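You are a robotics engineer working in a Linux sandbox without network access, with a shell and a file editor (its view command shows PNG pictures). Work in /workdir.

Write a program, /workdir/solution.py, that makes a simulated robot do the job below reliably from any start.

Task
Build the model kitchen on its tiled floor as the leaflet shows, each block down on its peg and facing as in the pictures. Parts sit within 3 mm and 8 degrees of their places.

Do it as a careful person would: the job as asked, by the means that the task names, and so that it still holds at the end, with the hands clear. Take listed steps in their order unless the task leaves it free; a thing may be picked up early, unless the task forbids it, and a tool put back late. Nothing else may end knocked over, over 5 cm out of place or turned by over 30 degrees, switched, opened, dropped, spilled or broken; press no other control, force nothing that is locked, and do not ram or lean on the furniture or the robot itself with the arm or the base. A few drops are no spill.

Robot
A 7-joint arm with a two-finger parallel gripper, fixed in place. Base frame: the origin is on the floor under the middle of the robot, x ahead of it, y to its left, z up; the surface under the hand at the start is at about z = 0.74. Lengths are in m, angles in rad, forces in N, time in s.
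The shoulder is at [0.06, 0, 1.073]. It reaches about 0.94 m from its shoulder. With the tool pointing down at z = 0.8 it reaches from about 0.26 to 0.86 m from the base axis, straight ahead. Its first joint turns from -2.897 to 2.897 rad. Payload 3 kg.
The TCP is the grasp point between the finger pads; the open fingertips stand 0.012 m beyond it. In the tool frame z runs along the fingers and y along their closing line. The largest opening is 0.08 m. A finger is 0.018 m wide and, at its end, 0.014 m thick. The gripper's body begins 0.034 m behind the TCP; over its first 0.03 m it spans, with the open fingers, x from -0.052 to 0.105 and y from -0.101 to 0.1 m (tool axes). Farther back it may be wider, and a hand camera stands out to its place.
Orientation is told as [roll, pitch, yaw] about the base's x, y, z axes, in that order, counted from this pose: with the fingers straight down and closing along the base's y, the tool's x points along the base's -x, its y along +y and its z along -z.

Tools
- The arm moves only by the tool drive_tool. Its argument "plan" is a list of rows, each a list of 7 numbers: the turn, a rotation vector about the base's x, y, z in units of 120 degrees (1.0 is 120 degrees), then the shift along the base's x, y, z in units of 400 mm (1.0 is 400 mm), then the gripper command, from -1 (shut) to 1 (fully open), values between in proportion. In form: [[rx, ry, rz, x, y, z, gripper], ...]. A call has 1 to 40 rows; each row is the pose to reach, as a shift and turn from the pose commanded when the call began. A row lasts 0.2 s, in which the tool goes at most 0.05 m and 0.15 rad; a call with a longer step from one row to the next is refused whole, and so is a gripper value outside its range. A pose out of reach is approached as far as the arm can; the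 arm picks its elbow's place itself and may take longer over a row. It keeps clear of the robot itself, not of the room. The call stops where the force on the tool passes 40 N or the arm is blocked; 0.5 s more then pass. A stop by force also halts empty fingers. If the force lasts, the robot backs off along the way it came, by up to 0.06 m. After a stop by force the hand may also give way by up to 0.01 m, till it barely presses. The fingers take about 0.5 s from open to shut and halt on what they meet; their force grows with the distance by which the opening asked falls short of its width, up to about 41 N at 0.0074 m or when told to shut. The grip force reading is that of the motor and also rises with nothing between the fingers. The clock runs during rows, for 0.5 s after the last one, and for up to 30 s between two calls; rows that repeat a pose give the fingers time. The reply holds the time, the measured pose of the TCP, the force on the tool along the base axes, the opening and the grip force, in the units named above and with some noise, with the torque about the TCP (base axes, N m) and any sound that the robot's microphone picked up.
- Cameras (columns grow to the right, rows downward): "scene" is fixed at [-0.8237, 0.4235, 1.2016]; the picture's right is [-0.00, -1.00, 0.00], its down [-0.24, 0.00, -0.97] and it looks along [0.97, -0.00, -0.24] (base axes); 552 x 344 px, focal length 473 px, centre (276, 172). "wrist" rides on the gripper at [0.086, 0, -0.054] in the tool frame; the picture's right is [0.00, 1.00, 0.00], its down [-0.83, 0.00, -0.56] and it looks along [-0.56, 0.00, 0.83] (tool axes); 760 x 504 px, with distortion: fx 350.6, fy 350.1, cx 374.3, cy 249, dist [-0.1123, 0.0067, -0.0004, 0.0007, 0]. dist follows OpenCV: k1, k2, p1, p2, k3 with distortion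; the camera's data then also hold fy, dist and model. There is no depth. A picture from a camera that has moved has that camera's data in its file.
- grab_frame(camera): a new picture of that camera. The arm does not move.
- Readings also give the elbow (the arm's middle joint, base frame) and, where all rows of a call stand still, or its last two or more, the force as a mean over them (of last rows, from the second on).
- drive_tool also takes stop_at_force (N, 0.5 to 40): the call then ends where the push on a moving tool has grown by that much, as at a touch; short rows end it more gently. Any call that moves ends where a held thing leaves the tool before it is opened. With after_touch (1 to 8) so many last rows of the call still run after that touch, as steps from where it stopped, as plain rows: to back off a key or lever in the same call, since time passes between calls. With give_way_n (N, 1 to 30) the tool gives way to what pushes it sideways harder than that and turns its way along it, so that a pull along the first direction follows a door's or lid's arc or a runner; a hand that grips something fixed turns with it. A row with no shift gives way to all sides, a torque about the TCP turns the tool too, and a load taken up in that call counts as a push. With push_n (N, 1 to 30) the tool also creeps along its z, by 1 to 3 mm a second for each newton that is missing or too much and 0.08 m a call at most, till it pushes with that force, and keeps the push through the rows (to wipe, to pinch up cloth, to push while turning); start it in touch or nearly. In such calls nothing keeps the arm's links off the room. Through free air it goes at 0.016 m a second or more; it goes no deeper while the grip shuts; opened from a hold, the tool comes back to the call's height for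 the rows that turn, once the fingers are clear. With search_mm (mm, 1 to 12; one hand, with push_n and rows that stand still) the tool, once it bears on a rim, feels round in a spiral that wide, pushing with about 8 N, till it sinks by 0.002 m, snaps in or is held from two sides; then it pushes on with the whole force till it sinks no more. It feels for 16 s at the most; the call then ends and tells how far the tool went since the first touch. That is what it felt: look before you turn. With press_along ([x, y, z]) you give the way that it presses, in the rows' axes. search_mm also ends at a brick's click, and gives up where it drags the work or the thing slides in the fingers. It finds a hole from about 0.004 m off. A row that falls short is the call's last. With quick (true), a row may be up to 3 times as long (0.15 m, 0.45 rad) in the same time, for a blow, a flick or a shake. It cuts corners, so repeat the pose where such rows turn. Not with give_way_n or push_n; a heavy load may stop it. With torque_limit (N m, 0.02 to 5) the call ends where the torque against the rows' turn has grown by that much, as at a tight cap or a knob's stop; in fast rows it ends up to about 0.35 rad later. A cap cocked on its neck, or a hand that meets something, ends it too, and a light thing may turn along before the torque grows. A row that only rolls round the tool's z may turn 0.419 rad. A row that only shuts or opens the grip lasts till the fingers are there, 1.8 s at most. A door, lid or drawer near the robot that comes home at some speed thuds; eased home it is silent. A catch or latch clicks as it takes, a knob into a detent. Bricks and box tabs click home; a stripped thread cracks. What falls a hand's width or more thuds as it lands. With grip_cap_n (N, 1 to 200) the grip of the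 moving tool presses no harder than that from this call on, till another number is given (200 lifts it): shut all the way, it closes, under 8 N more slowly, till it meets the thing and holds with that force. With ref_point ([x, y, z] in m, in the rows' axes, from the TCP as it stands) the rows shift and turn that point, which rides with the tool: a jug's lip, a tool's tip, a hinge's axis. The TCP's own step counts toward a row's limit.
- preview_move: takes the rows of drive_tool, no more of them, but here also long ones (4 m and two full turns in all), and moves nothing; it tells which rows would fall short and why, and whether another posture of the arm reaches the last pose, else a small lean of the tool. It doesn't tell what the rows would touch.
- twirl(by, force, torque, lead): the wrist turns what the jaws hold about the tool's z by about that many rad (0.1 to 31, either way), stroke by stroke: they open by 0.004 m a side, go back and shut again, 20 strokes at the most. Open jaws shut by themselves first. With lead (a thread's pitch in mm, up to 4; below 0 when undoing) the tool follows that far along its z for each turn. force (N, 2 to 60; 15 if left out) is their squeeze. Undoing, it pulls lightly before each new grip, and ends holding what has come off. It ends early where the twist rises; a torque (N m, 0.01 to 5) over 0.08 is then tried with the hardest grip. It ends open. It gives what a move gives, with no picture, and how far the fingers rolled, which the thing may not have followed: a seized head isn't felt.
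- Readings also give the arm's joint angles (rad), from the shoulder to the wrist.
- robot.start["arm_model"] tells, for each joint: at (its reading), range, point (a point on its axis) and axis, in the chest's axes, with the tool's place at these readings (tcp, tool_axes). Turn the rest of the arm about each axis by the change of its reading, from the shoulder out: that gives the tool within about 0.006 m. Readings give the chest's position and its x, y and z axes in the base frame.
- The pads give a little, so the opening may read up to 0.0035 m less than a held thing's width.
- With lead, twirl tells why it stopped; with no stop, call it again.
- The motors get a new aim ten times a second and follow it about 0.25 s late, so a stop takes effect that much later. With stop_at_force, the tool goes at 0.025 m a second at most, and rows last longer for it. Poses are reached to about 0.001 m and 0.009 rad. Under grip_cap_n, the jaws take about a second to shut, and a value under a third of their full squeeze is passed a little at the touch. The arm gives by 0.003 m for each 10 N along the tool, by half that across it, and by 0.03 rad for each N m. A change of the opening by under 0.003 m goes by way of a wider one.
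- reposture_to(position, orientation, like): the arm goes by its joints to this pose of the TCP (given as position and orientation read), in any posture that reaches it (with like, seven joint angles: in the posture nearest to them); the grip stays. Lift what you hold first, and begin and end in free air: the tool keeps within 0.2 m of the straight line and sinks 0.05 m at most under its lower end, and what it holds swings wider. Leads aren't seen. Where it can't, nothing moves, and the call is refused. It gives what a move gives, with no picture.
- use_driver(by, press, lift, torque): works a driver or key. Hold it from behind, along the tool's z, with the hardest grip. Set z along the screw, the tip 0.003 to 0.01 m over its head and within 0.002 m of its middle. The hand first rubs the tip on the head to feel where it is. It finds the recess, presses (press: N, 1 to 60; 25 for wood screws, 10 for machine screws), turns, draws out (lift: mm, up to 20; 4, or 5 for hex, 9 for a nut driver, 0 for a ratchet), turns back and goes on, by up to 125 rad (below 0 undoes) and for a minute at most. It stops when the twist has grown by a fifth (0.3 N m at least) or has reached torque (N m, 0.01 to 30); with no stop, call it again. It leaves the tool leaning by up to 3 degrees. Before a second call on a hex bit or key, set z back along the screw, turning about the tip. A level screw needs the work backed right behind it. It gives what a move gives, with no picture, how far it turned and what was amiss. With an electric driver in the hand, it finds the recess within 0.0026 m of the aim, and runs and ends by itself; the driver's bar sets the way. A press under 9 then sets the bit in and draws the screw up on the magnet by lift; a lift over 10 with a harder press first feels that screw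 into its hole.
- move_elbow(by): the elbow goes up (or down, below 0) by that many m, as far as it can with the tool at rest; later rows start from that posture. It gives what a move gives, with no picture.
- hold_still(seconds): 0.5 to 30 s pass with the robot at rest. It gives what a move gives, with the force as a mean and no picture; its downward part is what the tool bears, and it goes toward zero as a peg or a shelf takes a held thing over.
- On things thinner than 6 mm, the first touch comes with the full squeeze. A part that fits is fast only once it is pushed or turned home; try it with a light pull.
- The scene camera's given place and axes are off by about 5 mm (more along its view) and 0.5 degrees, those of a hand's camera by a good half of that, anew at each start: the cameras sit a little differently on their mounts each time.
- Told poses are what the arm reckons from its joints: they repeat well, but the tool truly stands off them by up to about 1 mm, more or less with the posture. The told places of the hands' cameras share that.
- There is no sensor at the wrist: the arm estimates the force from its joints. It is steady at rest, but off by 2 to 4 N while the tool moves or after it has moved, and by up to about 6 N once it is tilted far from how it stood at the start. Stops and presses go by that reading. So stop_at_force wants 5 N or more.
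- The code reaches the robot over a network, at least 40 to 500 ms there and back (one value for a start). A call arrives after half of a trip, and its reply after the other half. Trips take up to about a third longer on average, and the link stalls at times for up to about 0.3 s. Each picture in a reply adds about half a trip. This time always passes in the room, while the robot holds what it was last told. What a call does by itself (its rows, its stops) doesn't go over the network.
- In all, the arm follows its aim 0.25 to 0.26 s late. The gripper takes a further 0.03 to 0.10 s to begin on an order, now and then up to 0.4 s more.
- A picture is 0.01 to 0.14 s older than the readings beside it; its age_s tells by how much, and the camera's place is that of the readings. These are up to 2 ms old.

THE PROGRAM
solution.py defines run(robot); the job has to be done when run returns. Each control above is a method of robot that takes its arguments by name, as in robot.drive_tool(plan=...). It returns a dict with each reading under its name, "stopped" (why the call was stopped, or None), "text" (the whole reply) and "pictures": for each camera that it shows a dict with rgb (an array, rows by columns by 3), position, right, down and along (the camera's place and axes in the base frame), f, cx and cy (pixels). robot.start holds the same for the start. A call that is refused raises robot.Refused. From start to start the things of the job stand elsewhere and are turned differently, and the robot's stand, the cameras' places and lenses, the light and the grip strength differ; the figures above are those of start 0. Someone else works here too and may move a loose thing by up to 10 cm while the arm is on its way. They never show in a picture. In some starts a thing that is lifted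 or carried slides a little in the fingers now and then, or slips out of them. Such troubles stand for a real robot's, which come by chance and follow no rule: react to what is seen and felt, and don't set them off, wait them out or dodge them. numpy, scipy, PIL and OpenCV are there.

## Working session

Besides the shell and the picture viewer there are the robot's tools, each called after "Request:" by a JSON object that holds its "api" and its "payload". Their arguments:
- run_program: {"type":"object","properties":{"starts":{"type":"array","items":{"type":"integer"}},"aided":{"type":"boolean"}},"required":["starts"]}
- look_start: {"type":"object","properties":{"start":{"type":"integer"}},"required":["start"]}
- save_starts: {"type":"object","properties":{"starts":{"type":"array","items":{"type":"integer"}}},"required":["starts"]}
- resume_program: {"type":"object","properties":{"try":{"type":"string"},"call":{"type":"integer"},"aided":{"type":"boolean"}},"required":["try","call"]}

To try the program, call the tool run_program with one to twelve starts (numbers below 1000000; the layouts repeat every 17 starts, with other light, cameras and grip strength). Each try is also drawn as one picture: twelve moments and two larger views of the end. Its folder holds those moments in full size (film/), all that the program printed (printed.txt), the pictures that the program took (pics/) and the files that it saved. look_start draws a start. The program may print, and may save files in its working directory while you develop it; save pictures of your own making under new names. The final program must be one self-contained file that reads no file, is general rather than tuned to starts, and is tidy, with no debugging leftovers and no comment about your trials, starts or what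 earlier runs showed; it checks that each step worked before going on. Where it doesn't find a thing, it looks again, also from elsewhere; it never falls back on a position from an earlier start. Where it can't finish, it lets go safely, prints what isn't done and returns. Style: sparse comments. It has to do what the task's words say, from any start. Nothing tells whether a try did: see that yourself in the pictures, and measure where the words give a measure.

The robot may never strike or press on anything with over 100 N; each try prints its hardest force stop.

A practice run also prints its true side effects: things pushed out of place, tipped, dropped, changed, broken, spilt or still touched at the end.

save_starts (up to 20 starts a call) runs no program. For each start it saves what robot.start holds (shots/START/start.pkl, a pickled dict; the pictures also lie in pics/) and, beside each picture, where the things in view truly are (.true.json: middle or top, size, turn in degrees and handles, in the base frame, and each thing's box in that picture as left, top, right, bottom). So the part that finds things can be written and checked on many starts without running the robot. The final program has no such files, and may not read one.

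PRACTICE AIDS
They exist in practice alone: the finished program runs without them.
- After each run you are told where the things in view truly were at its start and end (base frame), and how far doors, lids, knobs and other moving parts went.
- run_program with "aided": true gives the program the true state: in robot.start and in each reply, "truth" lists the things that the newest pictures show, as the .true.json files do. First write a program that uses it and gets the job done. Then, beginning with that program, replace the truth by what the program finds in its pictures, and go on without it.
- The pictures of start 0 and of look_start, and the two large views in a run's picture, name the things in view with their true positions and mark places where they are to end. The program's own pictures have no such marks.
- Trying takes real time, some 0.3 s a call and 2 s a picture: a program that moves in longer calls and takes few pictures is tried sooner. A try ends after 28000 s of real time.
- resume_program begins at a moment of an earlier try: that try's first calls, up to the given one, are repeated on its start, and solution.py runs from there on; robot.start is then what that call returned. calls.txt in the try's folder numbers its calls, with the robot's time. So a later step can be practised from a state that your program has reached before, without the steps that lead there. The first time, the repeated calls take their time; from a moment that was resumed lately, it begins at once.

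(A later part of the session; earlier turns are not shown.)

```bash
cd /workdir; cat src/25_bench.py src/28_kinds.py
```

```text
# ---------------------------------------------------------------- the bench

FLOOR_OUTLINE = Outline(FLOOR, 0.005, TILE_LINES)


def find_floor(view, level):
    """The pose of the tiled floor, from the pattern of its orange pegs, and how clearly its faintest pegs show."""
    cell = 0.003
    axis = np.arange(-0.45, 0.45, cell)
    frame = pose(p=view.on_level(view.centre, level + 0.005)[0])
    colours, seen = view.flattened(frame, axis, axis)
    warmth = tint(colours) @ np.float32([1, -1, 0])
    spots = np.clip(cv2.GaussianBlur(warmth, (0, 0), 1.3) - ndimage.maximum_filter(
        cv2.GaussianBlur(warmth, (0, 0), 1.0), footprint=np.abs(np.hypot(*np.mgrid[-7:8, -7:8]) - 6.3) < 0.5), 0, 0.25)
    spots = np.pad(cv2.dilate(spots * seen, np.ones((3, 3))) + cv2.GaussianBlur(spots * seen, (0, 0), 1.2), 50)
    pegs, n, best = np.column_stack([FLOOR_PEGS, np.zeros(9)]) * MM, len(axis), (-1, None, None)
    for yaw in np.radians(np.arange(0, 360, 2)):
        values = np.array([spots[i:i + n, j:j + n] for i, j, _ in np.rint(pegs @ turn_z(yaw).T / cell).astype(int) + 50])
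        i, j = np.unravel_index(values.sum(0).argmax(), (n, n))
        if values[:, i, j].sum() > best[0]:
            best = values[:, i, j].sum(), np.sort(values[:, i, j])[1], frame @ pose(turn_z(yaw), (axis[i], axis[j], -0.005))
    return best[2], best[1]


def calibrate(views, floor, level_known):
    """Finds the camera's error on its mount together with the floor's pose; the views are corrected."""
    mount, total = inverse(views[0].told) @ views[0].T, np.zeros(12)
    play = np.r_[0.02, 0.02, 1e-5 if level_known else 0.01, 1e-4, 1e-4, 0.1, np.full(3, 0.005), np.full(3, 0.008)]
    for reach in (10, 7, 5, 3, 2, 2):
        rows = []
        for view in views:
            index = FLOOR_OUTLINE.visible(view, floor)[0]
            J, offset, strength = edge_rows(FLOOR_OUTLINE, floor, view, index, reach, floor[:3, 3])
            about_eye = J[:, 3:] + np.cross(floor[:3, 3] - view.eye, J[:, :3])
            rows.append((np.hstack([J, -J[:, :3] @ view.T[:3, :3], -about_eye @ view.T[:3, :3]]), offset, strength))
        step = robust_step(*(np.concatenate(column) for column in zip(*rows)), 0.4 * reach, (3 / play) ** 2, -total)
        floor, mount, total = twisted(floor, step[:6], floor[:3, 3]), mount @ pose(turn(step[9:]), step[6:9]), total + step
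        for view in views:
            view.T = view.told @ mount
    return floor, mount


def floor_grey(views, floor):
    points = apply(floor, grid(np.arange(-0.13, 0.13, 0.01), np.arange(-0.08, 0.08, 0.01), [0.0]).reshape(-1, 3))
    pixels = [(view, view.project(points)) for view in views]
    return np.median(np.concatenate([tint(view.colours(uv))[view.shows(uv)] for view, uv in pixels]), axis=0)


def share(views, points, classes):
    """For each point, the share of the pictures showing it in which it falls on these classes of pixel."""
    cover = np.array([view.lookup(view.cover, view.project(points)) for view in views])
    return np.isin(cover, classes).sum(0) / np.maximum((cover != HIDDEN).sum(0), 1)


def bounding_box(points, low, high):
    """The smallest upright box round some points of the plane; its x runs along its longer side."""
    centre, size, angle = cv2.minAreaRect(np.float32(points))
    T = pose(turn_z(math.radians(angle + 90 * (size[1] > size[0]))), (*centre, (low + high) / 2))
    return Boxes(T, (max(size) / 2, min(size) / 2, (high - low) / 2))


class Bench:
    """The things that stay in place. Its frame lies on the mat, with x along the bench and y away from the robot."""

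    def __init__(self, views, floor, shoulder):
        axis = np.arange(-0.7, 0.7, 0.004)
        cells = grid(axis, axis, [MAT_LEVEL])[:, :, 0]
        green = ndimage.binary_opening(share(views, apply(floor, cells), [MAT]) > 0.3, iterations=2)
        labels = ndimage.label(green | (np.abs(cells[..., :2]) < FLOOR.halves[0, :2] + 0.03).all(2))[0]
        T = floor @ bounding_box(cells[green & (labels == labels[len(axis) // 2, len(axis) // 2])][:, :2], MAT_LEVEL, MAT_LEVEL).poses[0]
        T = T @ pose(turn_z(math.pi * (T[:3, 1] @ (T[:3, 3] - shoulder) < 0)))
        self.frame = fit(Outline(WORK_MAT, 0.01), T, views, reaches=(16, 10, 6, 4, 3), play=np.array([0.02, 0.02, 1e-5, 1e-5, 1e-5, 0.03]))
        self.mat = WORK_MAT.moved(self.frame)
        self.floor, self.leaflet, self.trays = floor, Boxes(), Boxes()
        self.table = Boxes.spanning(block(2000, 1200, -60, -10, y=380)).moved(self.frame)

    def fixtures(self):
        return FLOOR.moved(self.floor) + self.mat + self.table + self.leaflet + self.trays

    def occluders(self):
        return self.leaflet + self.trays + FLOOR[:1].grown(-0.002).moved(self.floor)

    def level(self, points, margin=0.0):
        """The height of the ground under each point, with the mat and the floor wider by a margin."""
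        height = np.full(len(points), self.floor[2, 3] + TABLE_LEVEL)
        for box, level in ((self.mat, MAT_LEVEL), (FLOOR[:1].moved(self.floor), 0.0)):
            height[box.grown(UP + margin).contain(points)] = self.floor[2, 3] + level
        return height

    def find_leaflet(self, views):
        """The leaflet leans back behind the mat; the space behind it counts as solid."""
        places = grid(np.arange(-0.3, 0.3, 0.006), np.arange(0.1, 0.32, 0.005), [-0.003]).reshape(-1, 3)
        poses = self.frame @ pose(turn([-math.pi / 6, 0, 0]), places) @ LEAFLET.poses[0]
        score = functools.partial(rough_score, LEAFLET.halves[0], views)
        poses, scores = climb(score, LEAFLET.halves[0], poses[np.argsort(-score(poses))[:8]], (0.004, 0.015))
        self.leaflet = Boxes(poses[scores.argmax()] @ pose(p=(0, 0.06, 0)), LEAFLET.halves + (0, 0.06, 0))

    def find_surroundings(self, views):
        """The table's front and ends, and the trays: wide things that hide the wood behind the mat."""
        xs, ys = np.arange(-1.0, 1.0, 0.005), np.arange(-0.35, 0.5, 0.005)
        cells = grid(xs, ys, [TABLE_LEVEL - MAT_LEVEL])[:, :, 0]
        bare = ndimage.binary_opening(share(views, apply(self.frame, cells), [WOOD, MAT]) > 0.5, iterations=3)
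        front = ys[np.argmax(bare[np.abs(xs) < 0.4].mean(0) > 0.5)]
        left, right = xs[bare[:, (ys > 0) & (ys < 0.2)].mean(1) > 0.5][[0, -1]]
        self.table = Boxes.spanning(np.array([left, right, front, 0.6, -0.06, -0.01]) / MM).moved(self.frame)
        taken = share(views, apply(self.frame, cells + TRAY_HEIGHT * UP), [THING]) > 0.8
        taken &= ~ndimage.binary_erosion(bare) & (cells[..., 0] > left + 0.01) & (cells[..., 0] < right - 0.01) & (cells[..., 1] > 0.1)
        beside = np.abs(self.leaflet.local(apply(self.frame, cells.reshape(-1, 3)))[0, :, 0]) > LEAFLET.halves[0, 0] + 0.1
        labels, n = ndimage.label(ndimage.binary_opening(ndimage.binary_fill_holes(taken) & beside.reshape(taken.shape), np.ones((17, 17))))
        self.trays = join(bounding_box(cells[labels == k + 1][:, :2], -0.01, TRAY_HEIGHT - 0.01) for k in range(n)).grown(0.003).moved(self.frame)


# ---------------------------------------------------------------- the blocks and their places (sizes in mm)

QUARTER_TURNS = np.rint(Rotation.create_group("O").as_matrix())
CREAM, WHITE, BLACK = (-0.02, -0.02, 0.36), (-0.035, 0.03, 0.5), (-0.04, 0.07, -0.85)


class Pattern:
    """Marks on one face of a block: printed ones that change its brightness, or pegs, which change its hue."""

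    def __init__(self, half, lean, marks, raised, trust):
        R = turn([lean, 0, 0])
        self.half, self.raised, self.trust = np.abs(R.T) @ half, raised, trust
        self.frame, self.marks = pose(R, R[:, 2] * self.half[2]), np.array(marks) * (MM, MM, MM, MM, 1)

    def measure(self, T, view, others):
        """How strongly the marks show if the block lies thus (1: as printed), and the spread of that figure."""
        frame = T @ self.frame
        eye = apply(inverse(frame), view.eye)
        sight = unit(eye)
        if sight[2] < 0.22:
            return None
        pixel = np.linalg.norm(eye) / view.focal[0] / np.sqrt(1 - sight[:2] ** 2)
        inner = self.half[:2] - 0.6 * MM - 1.3 * pixel
        axes = [np.linspace(-r, r, max(3, int(2 * r / max(step, 0.5 * MM)))) for r, step in zip(inner, pixel)]
        points = apply(frame, grid(*axes, [0.0]).reshape(-1, 3))
        uv = view.project(points)
        seen = view.shows(uv) & ~others.hide(view.eye, points)
        if inner.min() < 2 * MM or seen.mean() < 0.3:
            return None
        shift = -self.raised * 0.7 * PEG_HEIGHT * MM * sight[:2] / sight[2]
        spans = [[special.ndtr((axis - mark[2 * k] - shift[k]) / blur) - special.ndtr((axis - mark[2 * k + 1] - shift[k]) / blur)
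                  for k, (axis, blur) in enumerate(zip(axes, np.hypot(pixel, 0.4 * MM)))] for mark in self.marks]
        model = sum(mark[4] * np.outer(*span) for mark, span in zip(self.marks, spans)).ravel()
        colours = view.colours(uv)
        actual = tint(colours) @ (1, -1, 0) if self.raised else np.log(colours @ (0.6, 0.3, 0.1) + 6)
        actual = actual * (-1 if self.raised and np.median(tint(colours)[:, 1]) < -0.6 else 1)
        shading = np.polynomial.legendre.legvander2d(*(grid(*axes) / inner).reshape(-1, 2).T, (2, 2 if self.raised else 4))[seen]
        both = np.column_stack([model, actual])[seen]
        model, actual = (both - shading @ np.linalg.lstsq(shading, both, rcond=1e-4)[0]).T
        power = model @ model + 1e-9
        strength = model @ actual / power
        return strength, 2.7 * np.std(actual - np.clip(strength, 0, 1.5) * model) / math.sqrt(power)

    def evidence(self, T, view, others):
        """The log odds that the marks are there."""
        strength, spread = self.measure(T, view, others) or (0.0, 100.0)
        there, absent = spread ** 2 + 0.3 ** 2, spread ** 2 + 0.08 ** 2
        strength = np.clip(strength, 0.0, 1.3 + spread)
        odds = 0.5 * ((strength - 0.04) ** 2 / absent - (strength - 1) ** 2 / there + math.log(absent / there))
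        return self.trust * math.asinh(odds / self.trust)


class Kind:
    """A kind of block. Its frame lies in the middle of its body, with the front towards -y.

    The sizes are given from its foot. Marks are rectangles (from, to, from, to, change of log brightness)."""

    def __init__(self, name, size, colour, extras=(), front=(), top=(), holes=((0, 0, 15, 15),), likenesses=1):
        self.name, self.colour = name, np.float32(colour)
        self.half = np.array(size) * MM / 2
        self.boxes = Boxes.spanning([block(*size[:2], 0, size[2]), *extras]).moved(pose(p=-self.half * UP))
        self.body, self.extras = self.boxes[:1], self.boxes[1:]
        self.plain, self.outline = Outline(self.body, 0.003), Outline(self.boxes, 0.002)
        self.likenesses = pose(turn_z(np.arange(likenesses) * 2 * math.pi / likenesses))
        front = [(a, b, c - size[2] / 2, d - size[2] / 2, dark) for a, b, c, d, dark in front]
        foot = [(x - w / 2, x + w / 2, -y - d / 2, -y + d / 2, -0.5) for x, y, w, d in holes]
        pegs = [(*span[:4], 0.3) for span in extras if span[5] - span[4] == PEG_HEIGHT]
        self.patterns = [Pattern(self.half, *face) for face in ((math.pi / 2, front, False, 6), (0, top, False, 6),
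                                                                (0, pegs, True, 6), (math.pi, foot, False, 1.5)) if face[1]]

    def probes(self):
        """Points inside the block and just outside of it, with weights that add up to 1 and to -1."""
        cells = grid(*[np.arange(-0.0385, 0.04, 0.0035)] * 3).reshape(-1, 3)
        groups = [cells[self.body.contain(cells) & ~self.body.grown(-0.004).contain(cells)], cells[self.extras.grown(0.0003).contain(cells)],
                  cells[self.boxes.grown(0.0062).contain(cells) & ~self.boxes.grown(0.0027).contain(cells)][::3]]
        return np.vstack(groups), np.concatenate([np.full(len(g), w / len(g)) for g, w in zip(groups, (0.6, 0.4, -1))])

    def turns(self, within):
        """The quarter turns that leave the body's shape as it is, to within so much."""
        return QUARTER_TURNS[np.abs(np.abs(QUARTER_TURNS) @ self.half - self.half).max(1) <= within / 2 + 1e-9]


def line(half, level, width=1.0, dark=-0.9):
    return -half, half, level - width / 2, level + width / 2, dark


def door(level, dark):
    return [line(16, level - 2.5, 1, dark), line(20, level, 0.5, dark), line(16, level + 2.5, 1, dark)]


WIDE = Kind("wide drawer", (72, 40, 52), CREAM, [peg(52)], [line(28, 48.7, 0.7), line(35, 25.7, 0.4), line(28, 22.3, 0.7)])
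LOW = Kind("low drawer", (40, 40, 33), CREAM, [peg(33)], [line(15, 29.5, dark=-0.6), line(19, 5, 0.4, -0.5)])
HOB = Kind("hob", (72, 40, 10), WHITE, [peg(10, 0, 13, 30, 6)], top=[(-28.5, 28.5, -17.5, 3.5, -1.2)])
SPLASHBACK = Kind("splashback", (72, 14, 34), (-0.1, -0.77, 0.1), [peg(34, 0, 0, 30, 6)], holes=[(0, 0, 31, 7)], likenesses=2)
HOOD = Kind("hood", (58, 22, 36), (-0.05, 0.05, 0.3), [block(20, 16, 36, 50, y=3)],
            [line(22, 7.5), line(22, 28)] + [(x - w, x + w, 7.5, 28, -0.9) for x, w in ((-21.5, 0.5), (0, 1), (21.5, 0.5))], holes=[(0, 4, 31, 7)])
OVEN = Kind("oven", (40, 40, 70), (0.0, 0.02, 0.05), [peg(70)],
            [line(18, 67, 2), line(15.5, 47.2, 23.5), line(18, 28.3, 2.5), line(15.5, 12, 18)])
COFFEE = Kind("coffee machine", (40, 40, 70), BLACK, [peg(70)],
              [line(15, 52.2, 22.5, 0.8), line(3, 57.7, 11.5, -0.8), line(19, 31.5, 11, 0.6), line(18, 34, 3, -0.6)])
CUPBOARD = Kind("cupboard", (40, 40, 44), CREAM, front=[line(15, 3.5, dark=-0.4)])
LARDER = Kind("larder", (40, 40, 147), CREAM, front=door(68, -0.8))
FRIDGE = Kind("fridge", (40, 40, 147), (-0.2, 0.15, 0.1), front=door(58.5, -0.55))
ISLAND = Kind("island unit", (50, 46, 51), (0.0, -0.01, -0.45), [peg(51)], [line(24, z, 0.6, -0.35) for z in (4.5, 20, 35.5)])
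ISLAND_TOP = Kind("island top", (157.5, 53, 10), WHITE, [peg(10, -50, 4.5), peg(10, 47, -15, 7, 7)],
                  top=[(32.5, 62, -3.5, 18.5, -0.4)], holes=[(x, 0, 15, 15) for x in (-51, 0, 51)])
SCALE = Kind("scale", (24, 24, 9), (-0.04, 0.05, -1.0), [block(17, 17, 16.5, 18)], likenesses=4)
TAP = Kind("tap", (13.7, 13.7, 12), (-0.02, 0.02, -0.1),
           [block(3.5, 3.5, 12, 31), block(3.5, 16, 29, 32.5, y=7), block(3, 3, 23.5, 30, y=14)], holes=[(0, 0, 8, 8)])


class Slot:
    """A place in the kitchen, in the floor's frame, and the slot whose peg it sits on."""

    def __init__(self, kind, x, y, on=None):
        self.kind, self.on = kind, on
        foot = np.zeros(3) if on is None else on.T[:3, 3] + on.kind.half * UP
        self.T = pose(p=foot + (x * MM, y * MM, kind.half[2]))


def leaflet_steps():
    lows = [Slot(LOW, x, ROW) for x in (-36.5, 77.5)]
    wide = Slot(WIDE, MIDDLE, ROW)
    hob = Slot(HOB, 0, 0, wide)
    splashback = Slot(SPLASHBACK, 0, 13, hob)
    machines = [Slot(OVEN, 0, 0, lows[0]), Slot(COFFEE, 0, 0, lows[1])]
    units = [Slot(ISLAND, ISLAND_MIDDLE + x, ISLAND_ROW) for x in (-51, 0, 51)]
    top = Slot(ISLAND_TOP, 0, 0, units[1])
    return [*lows, wide, hob, splashback, Slot(HOOD, 0, -4, splashback), *machines, *(Slot(CUPBOARD, 0, 0, slot) for slot in machines),
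            Slot(FRIDGE, -77.5, ROW), Slot(LARDER, -118.5, ROW), Slot(LARDER, 118.5, ROW), *units, top,
            Slot(TAP, 47, -15, top), Slot(SCALE, -50, 4.5, top)]
```

```bash
cd /workdir; cat src/30_find.py src/35_chain.py
```

```text
# ---------------------------------------------------------------- finding blocks

class Part:
    def __init__(self, kind, T):
        self.kind, self.T = kind, T

    @property
    def centre(self):
        return self.T[:3, 3]

    @property
    def boxes(self):
        return self.kind.boxes.moved(self.T)


def solids(parts):
    return join(part.boxes for part in parts)


def nearest_views(views, point, count):
    """The pictures that show the point from nearest by."""
    showing = [view for view in views if view.shows(view.project(point + 0.006 * CORNERS)).all()]
    return sorted(showing, key=lambda view: np.linalg.norm(view.eye - point))[:count]


def colour_match(tints, colour, upward=1.0):
    """How like a colour the tints are; faces that look sideways are darker and take on the ground's hue."""
    aside = 1 - upward
    spread = np.float32([*(0.03 + 0.1 * np.abs(colour[:2]) + 0.02 * (colour[2] < -0.4) + 0.08 * aside), 0.3 + 0.1 * aside])
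    return np.exp(-0.5 * np.square((tints - colour + np.float32([0, 0.05, 0.55]) * aside) / spread).sum(-1))


def face_points(half, axis, sign, steps):
    return np.roll(grid(steps, steps, [sign]).reshape(-1, 3), axis + 1, 1) * half


def resting_turns(kind, tilts):
    """The ways in which a block's body may lie, or lean by these angles."""
    shapes = {tuple(np.abs(R) @ kind.half): R for R in QUARTER_TURNS}
    result = []
    for (half, R), tilt in itertools.product(shapes.items(), tilts):
        if tilt == 0 and half[0] < half[1] or half[2] > 3 * min(half) and kind.half[2] < half[2]:
            continue
        lean = turn([0, tilt, 0]) @ R
        span = 2 * math.pi if tilt else math.pi / (2 if half[0] == half[1] else 1)
        radius = np.linalg.norm((CORNERS * kind.half @ lean.T)[:, :2], axis=1).max()
        result.append(turn_z(np.linspace(0, span, math.ceil(span / min(0.3, 0.007 / radius)), endpoint=False)) @ lean)
    return np.concatenate(result)


class Search:
    """Looks for blocks in a part of the bench, by the colour of their upper faces and by their edges."""

    CELL = np.array([0.004, 0.004, 0.006])

    def __init__(self, bench, views, low, high):
        self.bench, self.views, self.origin = bench, views, np.r_[low, -0.003]
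        self.cells = grid(*(np.arange(*span) for span in zip(self.origin, np.r_[high, 0.175], self.CELL)))
        points = apply(bench.frame, self.cells)
        self.taken = np.stack([share(views, points[:, :, k], [THING]) > 0.5 for k in range(points.shape[2])], 2)
        self.taken &= ndimage.binary_dilation(self.taken[:, :, :4].any(2), iterations=12)[..., None]
        self.taken[self.taken] = ~bench.occluders().contain(points[self.taken])
        self.points = points[self.taken]

    def leave_out(self, parts):
        """Gathers the tints of the taken cells, but for those that known blocks account for."""
        self.others, self.tints = self.bench.occluders() + solids(parts), []
        for view in self.views:
            uv = view.project(self.points)
            shown = view.lookup(view.free * ~view.silhouette(solids(parts)), uv) > 0
            self.tints.append((np.flatnonzero(shown), view.lookup(view.tints, uv[shown])))

    def colour_volume(self, colour):
        match, seen = np.zeros(len(self.points), np.float32), np.full(len(self.points), 0.8, np.float32)
        for shown, tints in self.tints:
            match[shown] += colour_match(tints, colour)
            seen[shown] += 1
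        volume = np.zeros(self.taken.shape, np.float32)
        volume[self.taken] = match / seen
        return volume

    def seeds(self, kind, tilts, count=5000):
        """Poses on the ground whose upper faces have the block's colour, unlike what is round them."""
        bench, size, volume = self.bench, np.array(self.taken.shape), self.colour_volume(kind.colour)
        i, j = np.nonzero(ndimage.maximum_filter(volume.max(2), 5 + int(0.02 * max(tilts) / self.CELL[0])) > 0.25)
        places = apply(bench.frame, self.cells[i, j, 0])
        usable = ~bench.trays.contain(places) & bench.table.grown((0.005, 0.005, 1)).contain(places)
        i, j, places = i[usable], j[usable], places[usable]
        ground, found = bench.level(places), []

        def match(cells, offsets):
            at = np.clip(np.rint(cells[:, None] + offsets / self.CELL).astype(int), 0, size - 1)
            return volume[at[..., 0], at[..., 1], at[..., 2]].mean(1)

        for R in resting_turns(kind, tilts):
            axis = np.abs(R[2]).argmax()
            face = face_points(1.0, axis, np.sign(R[2, axis]), (-1, 0, 1))
            spread = face * (np.arange(3) != axis)
            height = ground + np.abs(R[2]) @ kind.half
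            cells = np.column_stack([i, j, (height - bench.frame[2, 3] - self.origin[2]) / self.CELL[2]])
            inner = match(cells, (face - 0.3 * spread) * kind.half @ R.T)
            good = np.flatnonzero(inner > 0.15)
            score = inner[good] - 0.7 * match(cells[good], (face * kind.half + 0.008 * spread)[spread.any(1)] @ R.T)
            best = np.argsort(-score)[:count // 10]
            found.append((score[best], pose(bench.frame[:3, :3] @ R, np.column_stack([places[good[best], :2], height[good[best]]]))))
        scores, poses = (np.concatenate(column) for column in zip(*found))
        best = np.argsort(-scores)[:count]
        return poses[best], np.maximum(scores[best], 0.02)

    def candidates(self, kind, tilts, count):
        poses, scores = self.seeds(kind, tilts)
        regions = np.rint(poses[:, :3, 3] / 0.05)
        for region in np.unique(regions, axis=0):
            inside = (regions == region).all(1)
            views = nearest_views(self.views, poses[inside, :3, 3].mean(0), 5)
            scores[inside] = scores[inside] ** 0.3 * rough_score(kind.half, views, poses[inside])
        extents = np.einsum("nij,j,nkj->nik", poses[:, :3, :3], kind.half, poses[:, :3, :3])
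        for _ in range(count):
            if not (scores > 0.1).any():
                return
            k = scores.argmax()
            alike = np.abs(extents - extents[k]).max((1, 2)) < 0.1 * kind.half.max()
            scores[alike & (np.linalg.norm(poses[:, :3, 3] - poses[k, :3, 3], axis=1) < 0.012)] = 0
            views = nearest_views(self.views, poses[k, :3, 3], 5)
            spread = 0.004, min(0.15, 0.006 / kind.half.max())
            T = climb(functools.partial(rough_score, kind.half, views), kind.half, poses[k:k + 1], spread, tries=70)[0][0]
            part = Part(kind, fit(kind.plain, T, views, self.others, (5, 3, 2, 2)))
            rating = rate(part, self.views, self.others)
            scores[kind.body.moved(part.T).contain(poses[:, :3, 3])] *= 0.85 if rating < 0.65 else 0.6
            yield rating, part

    def find(self, kinds, known):
        """Finds as many as it can of the kinds (which may repeat): first the plain cases, then the hard ones."""
        found, kinds = [], list(kinds)
        for tilts, least in (((0,), 0.66), ((0,), 0.6), ((0, 0.3, 0.6, 0.9), 0.5)):
            if kinds:
                self.leave_out(known + found)
            pool = [pair for kind in dict.fromkeys(kinds) for pair in self.candidates(kind, tilts, 8 + 4 * kinds.count(kind))]
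            for rating, part in sorted(pool, key=lambda pair: -pair[0] - 2 * pair[1].kind.half.sum()):
                others = self.bench.occluders() + solids(known + found)
                if rating > least - 0.12 and part.kind in kinds and self.rests(part, others) and rate(part, self.views, others) > least:
                    found.append(part)
                    kinds.remove(part.kind)
        return found

    def rests(self, part, others):
        """Whether a block may be where it seems to be: not in the ground or in another one, nor in the air."""
        corners = part.kind.body.moved(part.T).corners()
        gap = part.kind.body.clearance(part.T[None], others)[0]
        if np.abs(part.T[2, :3]).max() > 0.997:
            grounded = corners[:, 2].min() < self.bench.level(part.centre[None], 0.004)[0] + 0.006
        else:
            grounded = (corners[:, 2] - self.bench.level(corners, 0.008)).min() < 0.007
        return (grounded or gap < 0.002) and gap > -0.005 and (corners[:, 2] - self.bench.level(corners, -0.008)).min() > -0.006


def rate(part, views, others):
    """How well the pictures bear out a block: the share of its edges that is found, less if its colour is wrong."""
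    kind, views = part.kind, nearest_views(views, part.centre, 6)
    match = total = 1e-6
    for axis, sign, view in itertools.product(range(3), (-1, 1), views):
        normal = sign * part.T[:3, axis]
        weight = unit(view.eye - part.centre - normal * kind.half[axis]) @ normal / kind.half[axis]
        if weight > 0:
            points = apply(part.T, face_points(kind.half, axis, sign, np.linspace(-0.8, 0.8, 4)))
            uv = view.project(points)
            uv = uv[view.shows(uv) & ~others.hide(view.eye, points)]
            match += weight * colour_match(view.lookup(view.tints, uv), kind.colour, float(normal[2])).sum()
            total += weight * len(uv)
    part.colour = match / total
    edges, amount = agreement(kind.plain, part.T, views, others)
    return edges * min(1.0, amount / len(kind.plain.points) * 1.5) * min(1.0, match / total / 0.35) ** 0.5 + 0.1 * (match / total - 0.5)


def leftovers(bench, views, parts, low, high, size):
    """Spots, best first, where something of about this size stands that no known thing accounts for."""
    cell = 0.003
    points = apply(bench.frame, grid(*(np.arange(a, b, cell) for a, b in zip(low, high)), [0.0])[:, :, 0])
    points[..., 2] = bench.level(points.reshape(-1, 3)).reshape(points.shape[:2]) + 0.011
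    known = (solids(parts) + bench.occluders()).grown(0.003)
    cover = np.array([view.lookup(view.cover * ~view.silhouette(known), view.project(points)) for view in views])
    taken = (cover == THING).sum(0) / ((cover != HIDDEN).sum(0) + 1.0)
    contrast = ndimage.uniform_filter(taken, round(size / cell)) - ndimage.uniform_filter(taken, round(4 * size / cell) + 1)
    peaks = (contrast == ndimage.maximum_filter(contrast, 15)) & (contrast > 0.3)
    spots = points[peaks][np.argsort(-contrast[peaks])]
    return spots[bench.table.grown(UP).contain(spots) & ~known.grown(0.004).contain(spots)] if len(spots) else spots


def find_small(kind, spot, bench, views, others):
    """Fits a small block to the silhouettes round a spot. Returns how well it fits, and the block."""
    cell, views = 0.00125, nearest_views(views, spot, 7)
    origin = spot - (0.06, 0.06, 0.03)
    points = origin + grid(np.arange(96), np.arange(96), np.arange(56)) * cell
    cover = np.array([view.lookup(view.cover * ~view.silhouette(others), view.project(points)) for view in views] or [points[..., 0] * 0])
    volume = ndimage.gaussian_filter(((cover == THING).sum(0) / ((cover != HIDDEN).sum(0) + 0.3)) ** 1.5, 0.7)
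    samples, weights = kind.probes

    def score(poses):
        at = np.clip(np.rint((apply(poses, samples) - origin) / cell).astype(int), 0, np.array(volume.shape) - 1)
        corners = apply(poses, kind.boxes.corners())
        gap = (corners[..., 2] - bench.level(corners.reshape(-1, 3), -0.002).reshape(len(poses), -1)).min(1)
        return volume[at[..., 0], at[..., 1], at[..., 2]] @ weights - 25 * np.abs(gap)

    places = spot + grid(*[np.arange(-0.015, 0.016, 0.003)] * 2, [0.0]).reshape(-1, 3)
    seeds = []
    for R in (turn_z(np.arange(6) * math.pi / 12)[:, None] @ QUARTER_TURNS).reshape(-1, 3, 3):
        places[:, 2] = bench.level(places) - (kind.boxes.corners() @ R[2]).min()
        seeds.append(pose(R, places[score(pose(R, places)).argmax()]))
    seeds = np.array(seeds)
    poses, scores = climb(score, kind.half, seeds[np.argsort(-score(seeds))[:16]], (0.002, 0.15), rounds=9, tries=60)
    refined = [fit(kind.outline, T, views, others, (4, 3, 2, 2), np.repeat([0.002, 0.1], 3)) for T in poses[np.argsort(-scores)[:8]]]
    ratings = score(np.array(refined)) + [agreement(kind.outline, T, views, others)[0] for T in refined]
    return ratings.max(), Part(kind, refined[ratings.argmax()])


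def orient(part, views, others):
    """Turns a block's frame the likeliest way round. Returns the other ways that are not yet ruled out."""
    kind, views = part.kind, nearest_views(views, part.centre, 8)
    fits, options = {}, []
    for Q in pose(kind.turns(0.004)):
        shape = tuple(np.abs(Q[:3, :3]) @ kind.half)
        if shape not in fits:
            T = fit(kind.plain, part.T @ Q, views[:6], others, (4, 3, 2, 2))
            fits[shape] = np.array([T] + [fit(kind.plain, T, [view], others, (3, 2), TIGHT) for view in views]) @ Q.T
        T, *seen = fits[shape] @ Q
        odds = 2 * T[2, 2] + 70 * np.mean([agreement(kind.outline, S, [view], others)[0] for S, view in zip(seen[:6], views)])
        odds += sum(pattern.evidence(S, view, others.grown(0.002)) for pattern in kind.patterns for S, view in zip(seen, views))
        options.append((odds, T))
    best, part.T = max(options, key=lambda option: option[0])
    part.odds = sorted(best - odds for odds, T in options if min(angle_between(T, same) for same in part.T @ kind.likenesses) > 1)
    return [T for odds, T in options if odds > best - 9 and min(angle_between(T, same) for same in part.T @ kind.likenesses) > 1]


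# ---------------------------------------------------------------- the arm

TOOL_DOWN = np.diag([-1.0, 1.0, -1.0])
WIDEST = 0.08
TIP = 0.0123
BODY = Boxes.spanning([(-23, 23, -101, 101, -62, -34), (-32, 32, -104, 104, -108, -62), (-52, -23, -17, 17, -81, -43),
                       (30, 75, -6, 6, -97, -68), (73, 110, -14, 14, -83, -46), (-45, 45, -86, 104, -146, -108),
                       (-48, 48, -48, 48, -290, -146)])


def fingers(opening):
    w = opening / 2 / MM
    return Boxes.spanning([(-x, x, s * (w + a), s * (w + b), z0, z1) for s in (-1, 1) for x, a, b, z0, z1 in
                           ((9, 0, 14.5, -6, TIP / MM), (10, 4, 21, -14, -5), (11, 9, 27, -34, -14))])


def hand(opening):
    return BODY + fingers(opening)


def reading_pose(reply):
    return pose(Rotation.from_euler("xyz", reply["orientation"]).as_matrix() @ TOOL_DOWN, reply["position"])


class Chain:
    """The arm's kinematics, for many poses at once."""

    def __init__(self, start):
        model, chest = start["arm_model"], pose(np.transpose(start["chest axes"]), start["chest position"])
        self.at, self.range = np.array(model["at"]), np.array(model["range"])
        self.range[3, 0] = 0.66
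        self.points, self.axes = apply(chest, model["point"]), np.array(model["axis"]) @ chest[:3, :3].T
        self.tool = reading_pose(start)
        self.shoulder = self.points[1]

    def forward(self, q):
        R, p, points, axes = np.eye(3), np.zeros((len(q), 3)), [], []
        for point, axis, angle in zip(self.points, self.axes, (q - self.at).T):
            points.append(p + R @ point)
            axes.append(np.broadcast_to(R @ axis, p.shape))
            K = np.cross(np.eye(3), axis)
            R = R @ (np.eye(3) + np.sin(angle)[:, None, None] * K + (1 - np.cos(angle))[:, None, None] * (K @ K))
            p = points[-1] - R @ point
        return pose(R, p) @ self.tool, np.stack(points, 1), np.stack(axes, 1)

    def bearing(self, T):
        offset = T[..., :3, 3] - self.shoulder
        return np.arctan2(offset[..., 1], offset[..., 0])

    def split(self, T):
        """An orientation as a turn about the vertical, within the wrist's range, and a lean after it."""
        z = T[..., :3, 2]
        lean = unit(np.cross(-UP, z)) * np.arccos(np.clip(-z[..., 2:], -1, 1))
        upright = turn(-lean) @ T[..., :3, :3] @ TOOL_DOWN
        middle = self.bearing(T) - self.range[6].mean()
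        return middle + wrap(np.arctan2(upright[..., 1, 0], upright[..., 0, 0]) - middle), lean

    def solve(self, T):
        """For each pose: how far the joints stay from their ends (below 0: out of reach), and the arm's points."""
        q = np.tile([0.0, 0.55, 0.0, 1.7, 0.0, 0.9, 0.0], (len(T), 1))
        q[:, 0] = self.bearing(T)
        q[:, 6] = q[:, 0] - self.split(T)[0]
        ease = np.array([1.0, 1.0, 0.25, 1.0, 0.6, 1.0, 1.0])
        for i in range(16):
            now, points, axes = self.forward(q)
            error = np.hstack([T[:, :3, 3] - now[:, :3, 3], 0.3 * turn_vector(T[:, :3, :3] @ np.swapaxes(now[:, :3, :3], 1, 2))])
            J = np.concatenate([np.cross(axes, now[:, None, :3, 3] - points), 0.3 * axes], 2)
            pull = -q * np.array([0, 0, 0.5, 0, 0.2, 0, 0]) * (i < 12)
            gram = np.swapaxes(J, 1, 2) @ (J * ease[:, None]) + np.eye(6) * (2e-3 if i < 4 else 5e-5)
            rest = error - (pull[:, None] @ J)[:, 0]
            q = q + np.clip(pull + ease * (J @ np.linalg.solve(gram, rest[..., None]))[..., 0], -0.4, 0.4)
            q[:, 3] = np.maximum(q[:, 3], 0.55)
        slack = np.minimum(q - self.range[:, 0], self.range[:, 1] - q).min(1)
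        return np.where(np.linalg.norm(error, axis=1) < 0.002, slack, -1.0), points
```

```bash
cd /workdir; cat src/40_arm.py src/60_job.py; cat dev/lib.py dev/det.py dev/ori.py dev/all.sh dev/build.sh dev/logger.py
```

```text
def between(A, B, step, angle):
    """Poses from A (left out) straight to B."""
    shift, w = B[:3, 3] - A[:3, 3], turn_vector(B[:3, :3] @ A[:3, :3].T)
    n = max(1, math.ceil(max(np.linalg.norm(shift) / step, np.linalg.norm(w) / angle)))
    f = np.arange(1, n + 1)[:, None] / n
    return pose(turn(f * w) @ A[:3, :3], A[:3, 3] + f * shift)


def upper_hull(values):
    x = np.arange(len(values))
    for i, j in itertools.combinations(x, 2):
        values = np.where((x > i) & (x < j), np.maximum(values, np.interp(x, (i, j), values[[i, j]])), values)
    return values


class Arm:
    """Moves the tool in the frame in which the hand's camera is told, which differs a little from the readings'."""

    def __init__(self, robot):
        self.robot, self.chain = robot, Chain(robot.start)
        self.grip, self.offset, self.mount = WIDEST, np.zeros(3), np.eye(4)
        self.read(robot.start)
        self.camera = inverse(self.T) @ View(robot.start["pictures"]["wrist"]).told

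    def read(self, reply):
        self.T = shifted(reading_pose(reply), self.offset)
        self.width, self.stopped = reply["width"], reply["stopped"]

    def rows(self, poses):
        turns = turn_vector(poses[:, :3, :3] @ self.T[:3, :3].T) / math.radians(120)
        grip = np.full(len(poses), np.clip(2 * self.grip / WIDEST - 1, -1, 1))
        return np.column_stack([turns, (poses[:, :3, 3] - self.T[:3, 3]) / 0.4, grip]).tolist()

    def follow(self, path, step=0.04, **options):
        """Goes straight from pose to pose; False if the arm was stopped on the way or fell short."""
        path = [self.T] + list(path)
        todo = np.concatenate([between(A, B, step, min(0.12, 4 * step)) for A, B in zip(path, path[1:])])
        while len(todo):
            turned = np.linalg.norm(turn_vector(todo[:40, :3, :3] @ self.T[:3, :3].T), axis=1) > 2.8
            n = int(np.argmax(turned)) if turned.any() else len(turned)
            self.read(self.robot.drive_tool(plan=self.rows(todo[:n]), **options))
            short = np.linalg.norm(self.T[:3, 3] - todo[n - 1, :3, 3]) > 0.008 or angle_between(self.T, todo[n - 1]) > 0.028
            if self.stopped or short:
                return False
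            todo = todo[n:]
        return True

    def set_grip(self, opening, **options):
        self.grip = opening
        self.read(self.robot.drive_tool(plan=self.rows(self.T[None]), **options))

    def touch(self, by, force=6):
        """Moves slowly until the tool meets something; True if it did."""
        self.follow([shifted(self.T, by)], 0.004, stop_at_force=force)
        return bool(self.stopped)

    def look(self):
        blind = fingers(self.width).moved(inverse(self.camera))
        view = View(self.robot.grab_frame(camera="wrist")["pictures"]["wrist"], self.mount, blind)
        view.reading = shifted(self.T, -self.offset)
        return view

    def adopt(self, views, mount):
        """Takes over a calibration, and finds the offset of the readings from the same views."""
        A = np.vstack([np.hstack([view.reading[:3, :3], np.eye(3)[:, :2]]) for view in views])
        x = np.linalg.lstsq(A, np.concatenate([view.told[:3, 3] - view.reading[:3, 3] for view in views]), rcond=None)[0]
        R = Rotation.from_matrix([view.reading[:3, :3].T @ view.told[:3, :3] for view in views]).mean().as_matrix()
        self.T = shifted(self.T, np.r_[x[3:], 0] - self.offset)
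        self.camera, self.offset, self.mount = pose(R, x[:3]), np.r_[x[3:], 0], mount

    def aimed(self, eyes, targets, bearings):
        """Tool poses that put the camera at the eyes, with the targets in the middle of its picture."""
        along = unit(targets - eyes)
        right = np.stack([-np.sin(bearings), np.cos(bearings), 0 * bearings], -1)
        right = unit(right - along * (along * right).sum(-1, keepdims=True))
        return pose(np.stack([right, np.cross(along, right), along], -1), eyes) @ inverse(self.camera)

    def room(self, poses, obstacles):
        """For each pose: the joints' slack, and how far the wrist and forearm stay from the obstacles."""
        slack, points = self.chain.solve(poses)
        if not len(obstacles):
            return slack, np.ones(len(poses))
        spots = np.stack([points[:, 5] + f * (points[:, 3] - points[:, 5]) for f in (0, 0.25, 0.5)], 1)
        beyond = np.maximum(np.abs(obstacles.local(spots.reshape(-1, 3))) - obstacles.halves[:, None], 0)
        return slack, np.linalg.norm(beyond, axis=2).min(0).reshape(-1, 3).min(1) - 0.08

    def arc(self, A, B):
        """Poses from A to B, turning the way that the wrist allows."""
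        (yaw0, lean0), (yaw1, lean1) = self.chain.split(A), self.chain.split(B)
        turning = abs(yaw1 - yaw0) + np.linalg.norm(lean1 - lean0)
        f = np.linspace(0, 1, 2 + int(max(np.linalg.norm(B[:3, 3] - A[:3, 3]) / 0.03, turning / 0.115)))[:, None]
        R = turn(lean0 + f * (lean1 - lean0)) @ turn_z(yaw0 + f[:, 0] * (yaw1 - yaw0)) @ TOOL_DOWN
        return pose(R, A[:3, 3] + f * (B[:3, 3] - A[:3, 3]))

    def route(self, A, B, shape, obstacles, margin=0.014):
        """The lowest clear way from A to B for a shape that rides on the tool, or None."""
        line = self.arc(A, B)
        lifts = np.r_[0:0.06:0.01, 0.06:0.4:0.02]
        lifted = shifted(line[:, None], lifts[:, None] * UP)
        gaps = shape.clearance(lifted.reshape(-1, 4, 4), obstacles, margin).reshape(len(line), -1)
        near_end = np.linalg.norm(line[:, None, :3, 3] - line[[0, -1], :3, 3], axis=2) / 0.05
        near_end = near_end + np.linalg.norm(line[:, None, :2, 0] - line[[0, -1], :2, 0], axis=2) / 0.5
        wanted = np.minimum(margin, (gaps[[0, -1], 0] + near_end * margin).min(1))
        blocked = gaps < wanted[:, None] - 0.002
        heights = np.where(blocked, lifts + np.gradient(lifts), 0).max(1)
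        heights = upper_hull(line[:, 2, 3] + ndimage.maximum_filter1d(heights, 3)) - line[:, 2, 3]
        for end in (0, -1):
            if gaps[end, lifts <= heights[end]].min() < min(gaps[end, 0], 0.003) - 0.002:
                return None
        inward = unit((self.chain.shoulder - line[:, :3, 3]) * (1, 1, 0)) * np.sin(np.linspace(0, math.pi, len(line)))[:, None]
        for rise, pull in ((0, 0), (0.05, 0), (0.1, 0), (0.05, 0.06), (0.1, -0.06), (0.12, 0.12), (0.2, 0), (0.2, -0.12)):
            path = shifted(line, (heights + rise)[:, None] * UP + pull * inward)
            slack, gap = self.room(path, obstacles)
            clear = not pull or (shape.clearance(path, obstacles, margin) >= wanted - 0.002).all()
            if clear and slack.min() >= min(0.02, *slack[[0, -1]]) > -0.02 and gap.min() > min(0, *gap[[0, -1]]) - 0.005:
                return np.concatenate([path, B[None]])
        return None


# ---------------------------------------------------------------- the job

class Unfinished(Exception):
    pass


class Builder:
    def __init__(self, robot):
        self.arm = Arm(robot)
        self.fixtures = Boxes()

    def obstacles(self):
        return self.fixtures

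    def go(self, target):
        path = self.arm.route(self.arm.T, target, hand(self.arm.grip), self.obstacles())
        return path is not None and self.arm.follow(path)

    def look_from(self, frame, eye, target, bearing):
        """A picture from as near to the wanted place as the arm can get."""
        arm, eye, target = self.arm, apply(frame, eye), apply(frame, target)
        pull, swing = grid(np.arange(-0.06, 0.25, 0.02), np.arange(-1.2, 1.3, 0.3)).reshape(-1, 2).T
        eyes = eye + pull[:, None] * unit((arm.chain.shoulder - eye) * (1, 1, 0))
        poses = arm.aimed(eyes, target, heading(frame) + bearing + swing)
        slack, gap = arm.room(poses, self.obstacles())
        usable = (slack > 0.1) & (gap > 0) & (hand(arm.grip).clearance(poses, self.obstacles()) > 0.025)
        for i in np.argsort(np.abs(pull) + 0.06 * np.abs(swing)):
            if usable[i] and self.go(poses[i]):
                break
        return arm.look()

    def find_bench(self):
        arm = self.arm
        level, bearing = BENCH_HEIGHT - TABLE_LEVEL, arm.chain.bearing(arm.T)
        arm.follow([shifted(arm.T, UP * max(0, level + 0.34 - arm.T[2, 3]))])
        for swing in (0, 0.5, -0.5, 1.0, -1.0, 1.5, -1.5):
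            frame = pose(turn_z(bearing + swing), (*arm.chain.shoulder[:2], level))
            floor, clarity = find_floor(self.look_from(frame, (0.40, 0, 0.42), (0.49, 0, 0), 0), level)
            if clarity > 0.15:
                break
        else:
            raise Unfinished("the tiled floor was not found")
        facing = floor @ pose(turn_z(math.pi * (floor[:3, 1] @ (floor[:3, 3] - arm.chain.shoulder) < 0)))
        views = [self.look_from(facing, eye, (0, 0, 0), bearing) for eye, bearing in
                 (((0.17, 0, 0.27), math.pi), ((-0.17, 0, 0.27), 0), ((0, -0.05, 0.28), math.pi / 2), ((0, -0.16, 0.22), math.pi / 2))]
        self.floor, mount = calibrate(views, floor, False)
        arm.adopt(views, mount)
        self.mat = find_mat(views, self.floor, arm.chain.shoulder)
        self.bench = shifted(self.mat.poses[0], 0.005 * UP)
        views.append(self.look_from(self.bench, (0, 0.0, 0.3), (0, 0.29, 0.08), math.pi / 2))
        self.leaflet, score = find_leaflet(views[3:], self.mat)
        self.fixtures = self.leaflet + self.mat + FLOOR.moved(self.floor)
        print('leaflet', score)
        views.append(self.look_from(self.bench, (0, 0.08, 0.33), (0, 0.13, 0), math.pi / 2))
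        for side in (-1, 1):
            for eye, target, swing in (((0.08, 0.02, 0.3), (0.3, 0.08), 1.3), ((0.22, 0.14, 0.35), (0.24, 0.18), 0),
                                       ((0.44, 0.14, 0.35), (0.45, 0.18), 0), ((0.6, 0.0, 0.33), (0.42, 0.06), -1.2),
                                       ((0.44, -0.17, 0.33), (0.46, 0.0), 0), ((0.22, -0.19, 0.33), (0.24, -0.02), 0)):
                views.append(self.look_from(self.bench, np.multiply(eye, (side, 1, 1)), (side * target[0], target[1], 0), math.pi / 2 - side * swing))
        self.views = views
        arm.grip = 0.0
        spot = facing @ pose(turn_z(math.pi / 2) @ TOOL_DOWN, (0, 0.005, 0.035))
        self.go(shifted(spot, 0.15 * UP))
        arm.follow([spot], stop_at_force=None) if False else arm.follow([spot])
        print(arm.touch(-0.035 * UP, 5), arm.T[2, 3] - TIP, self.floor[2, 3], arm.offset, arm.camera[:3, 3], mount[:3, 3])
        arm.follow([shifted(spot, 0.15 * UP)])
import os
os.environ['OMP_NUM_THREADS']=os.environ['OPENBLAS_NUM_THREADS']='1'
import glob, json, pickle, sys, time
for _f in sorted(glob.glob('/workdir/src/*.py')):
    exec(compile(open(_f).read(), _f, 'exec'), globals())
np.set_printoptions(precision=4, suppress=True, linewidth=170)
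def load_pic(png):
    d = json.load(open(png[:-4] + '.json')); d['rgb'] = cv2.imread(png)[:, :, ::-1].copy(); return d
def run_pics(run): return [load_pic(f) for f in sorted(glob.glob(f'/workdir/runs/{run}/pics/*wrist.png'))]
def truth(s): return json.load(open(f'/workdir/shots/{s%17}/pics/000_scene.true.json'))['things']
def sheet(ims, w):
    ims = list(ims)
    while len(ims) % w: ims.append(np.zeros_like(ims[0]))
    return np.vstack([np.hstack(ims[i:i + w]) for i in range(0, len(ims), w)])
def save(im, name='a'): cv2.imwrite(f'/workdir/pics/{name}.png', im[:, :, ::-1] if im.ndim == 3 else im)
def rectify(view, T, xr, yr, res):
    U, V = np.meshgrid(np.arange(xr[0], xr[1], res), np.arange(yr[1], yr[0], -res))
    uv = view.project(apply(T, np.stack([U, V, 0 * U], -1))).astype(np.float32)
    return cv2.remap(view.rgb, uv, None, cv2.INTER_CUBIC)
def zoom(view, p, half, n=300, pts=None):
    c = view.project(np.array(p)); s = n / (2 * half * 350 / np.linalg.norm(p - view.eye))
    M = np.array([[-s, 0, n / 2 + s * c[0]], [0, -s, n / 2 + s * c[1]]])
    im = cv2.warpAffine(view.rgb, M, (n, n), flags=cv2.INTER_CUBIC)
    if pts is not None and len(pts):
        for q in view.project(pts) @ M[:, :2].T + M[:, 2]: cv2.circle(im, (int(q[0] + .5), int(q[1] + .5)), 1, (255, 0, 0), -1)
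    return im
def mount_of(x): return pose(turn(x[:3]), x[3:6])

CAMERA = pose(Rotation.from_matrix([[0, -0.8265, -0.5629], [1, 0, 0], [0, -0.5629, 0.8265]]).as_matrix(), (0.0864, 0, -0.0545))
def blind(w=.08): return fingers(w).moved(inverse(CAMERA))

def survey(s):
    d = glob.glob(f'/workdir/runs/01[12]_start{s}')[-1 if s != 18 else 0]
    if s == 18: d = '/workdir/runs/012_start18'
    log = pickle.load(open(d + '/log.pkl', 'rb'))
    log['views'] = [View(p, log['mount'], blind()) for p in run_pics(d.split('/')[-1])][-18:]
    return log
NAMES={'wide':'wide drawer','hob':'hob','splashback':'splashback','cooker':'hood','low':'low drawer','double':'oven','coffee':'coffee machine','top':'cupboard','larder':'larder','fridge':'fridge','island':'island unit'}
def kind_of(t):
    n=t['name'].split(); return NAMES.get(n[1] if n[0]=='tall' else n[0])
exec(open('dev/lib.py').read())
KINDS={s.kind.name:s.kind for s in leaflet_steps()}
def bench_of(s):
    L=survey(s); V=L['views']; g=floor_grey(V[:4],L['floor'])
    for v in V: v.grey=g
    b=Bench(V[:4],L['floor'],np.array([.06,0,1.07])); b.find_leaflet(V[3:5]); b.find_surroundings(V)
    return b,V
def true_err(s,part):
    c=part.boxes.corners(); l=apply(inverse(part.T),c); mid=apply(part.T,(l.min(0)+l.max(0))/2)
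    return min([np.linalg.norm(np.array(t['centre'])-part.centre) for t in truth(s) if kind_of(t)==part.kind.name]+[1])
def draw(v,parts):
    im=v.rgb.copy()
    for p in parts:
        for q in v.project(apply(p.T,p.kind.outline.points[p.kind.outline.visible(v,p.T)[0]])): cv2.circle(im,(int(q[0]+.5),int(q[1]+.5)),0,(255,0,0),-1)
    return im
if __name__=='__main__':
  for s in map(int,sys.argv[1:]):
    t0=time.time(); b,V=bench_of(s)
    S=Search(b,V,(-.72,-.24),(.78,.42))
    kinds=[x.kind for x in leaflet_steps() if x.kind not in (TAP,SCALE)]
    F=S.find(kinds,[])
    for p in F: kinds.remove(p.kind)
    print(s,f'{time.time()-t0:.0f}s trays',len(b.trays),'missing',[k.name for k in kinds],' '.join(f'{p.kind.name[:3]}{rate(p,V,solids([q for q in F if q is not p]))*100:.0f}/{p.colour*100:.0f}'+('!' if true_err(s,p)>.01 and p.kind is not ISLAND_TOP else '') for p in F),flush=True)
    pickle.dump([(p.kind.name,p.T) for p in F],open(f'/tmp/det{s}.pkl','wb'))
exec(open('dev/det.py').read().split("if __name__")[0])
for s in map(int,sys.argv[1:]):
    t0=time.time()
    b,V=bench_of(s); F=[Part(KINDS[n],T) for n,T in pickle.load(open(f'/tmp/det{s}.pkl','rb'))]
    o=''
    for p in F:
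        r=orient(p,V,b.occluders()+solids([q for q in F if q is not p]))
        t=[t for t in truth(s) if kind_of(t)==p.kind.name and np.linalg.norm(np.array(t['centre'])-p.centre)<.012]
        flag=''
        if t:
            tilt=math.degrees(math.acos(min(1,p.T[2,2])))
            if abs(tilt-t[0]['tilt'])>6: flag=f'TILT{tilt:.0f}/{t[0]["tilt"]}'
            elif tilt<45 and abs(wrap((heading(p.T)-math.radians(t[0]['yaw']))*len(p.kind.likenesses)))>.4: flag='YAW'
        if r or flag: o+=f' {p.kind.name[:3]}{p.odds[0]:.0f}{flag}'
    sp=leftovers(b,V,F,(-.7,-.21),(.75,.42),.012)
    res={}
    for k in (SCALE,TAP):
        c=[find_small(k,x,b,V,b.occluders()+solids(F)) for x in sp[:3]]
        o+=f' {k.name} '+','.join(f'{r:.2f}' for r,_ in c); F.append(max(c,key=lambda x:x[0])[1])
    print(s,f'{time.time()-t0:.0f}s',o,flush=True)
    pickle.dump([(p.kind.name,p.T) for p in F],open(f'/tmp/ori{s}.pkl','wb'))
#!/bin/bash
cd /workdir; (python3 $1 17 19 21 23 25 27 29 31 33 > /tmp/o1 2>&1 &  python3 $1 18 20 22 24 26 28 30 32 >/tmp/o2 2>&1; wait); sort -s -n -k1,1 /tmp/o1 /tmp/o2
#!/bin/bash
cd /workdir; cat src/*.py $1 > solution.py; python3 -m py_compile solution.py


class Logged:
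    def __init__(self, robot):
        self._r, self._n, self._f = robot, 0, open('log.txt', 'w', buffering=1)
        self.start, self.Refused, self.truth = robot.start, robot.Refused, robot.start.get('truth')
    def note(self, *a): print('   #', *a, file=self._f)
    def __getattr__(self, name):
        def call(**k):
            import time
            r = getattr(self._r, name)(**k); self._n += 1; self.truth = r.get('truth', self.truth)
            o = {a: b for a, b in k.items() if a not in ('plan', 'camera')}
            if 'position' in r:
                extra = [l for l in r['text'].split('\n') if not l.startswith(('t:', 'position', 'orient', 'contact', 'ft_', 'width', 'grip_', 'joint', 'elbow', 'chest'))]
                print(self._n, f"t={r['t']} cpu={time.process_time():.0f}", len(k.get('plan', ())), o, r['position'], 'w', r['width'], 'F', r['contact_force'], 'q', [round(q, 1) for q in r['joint angles']], ' | '.join(extra)[:230], file=self._f)
            else: print(self._n, name, r['text'][:150] if name != 'grab_frame' else '', file=self._f)
            return r
        return call
```

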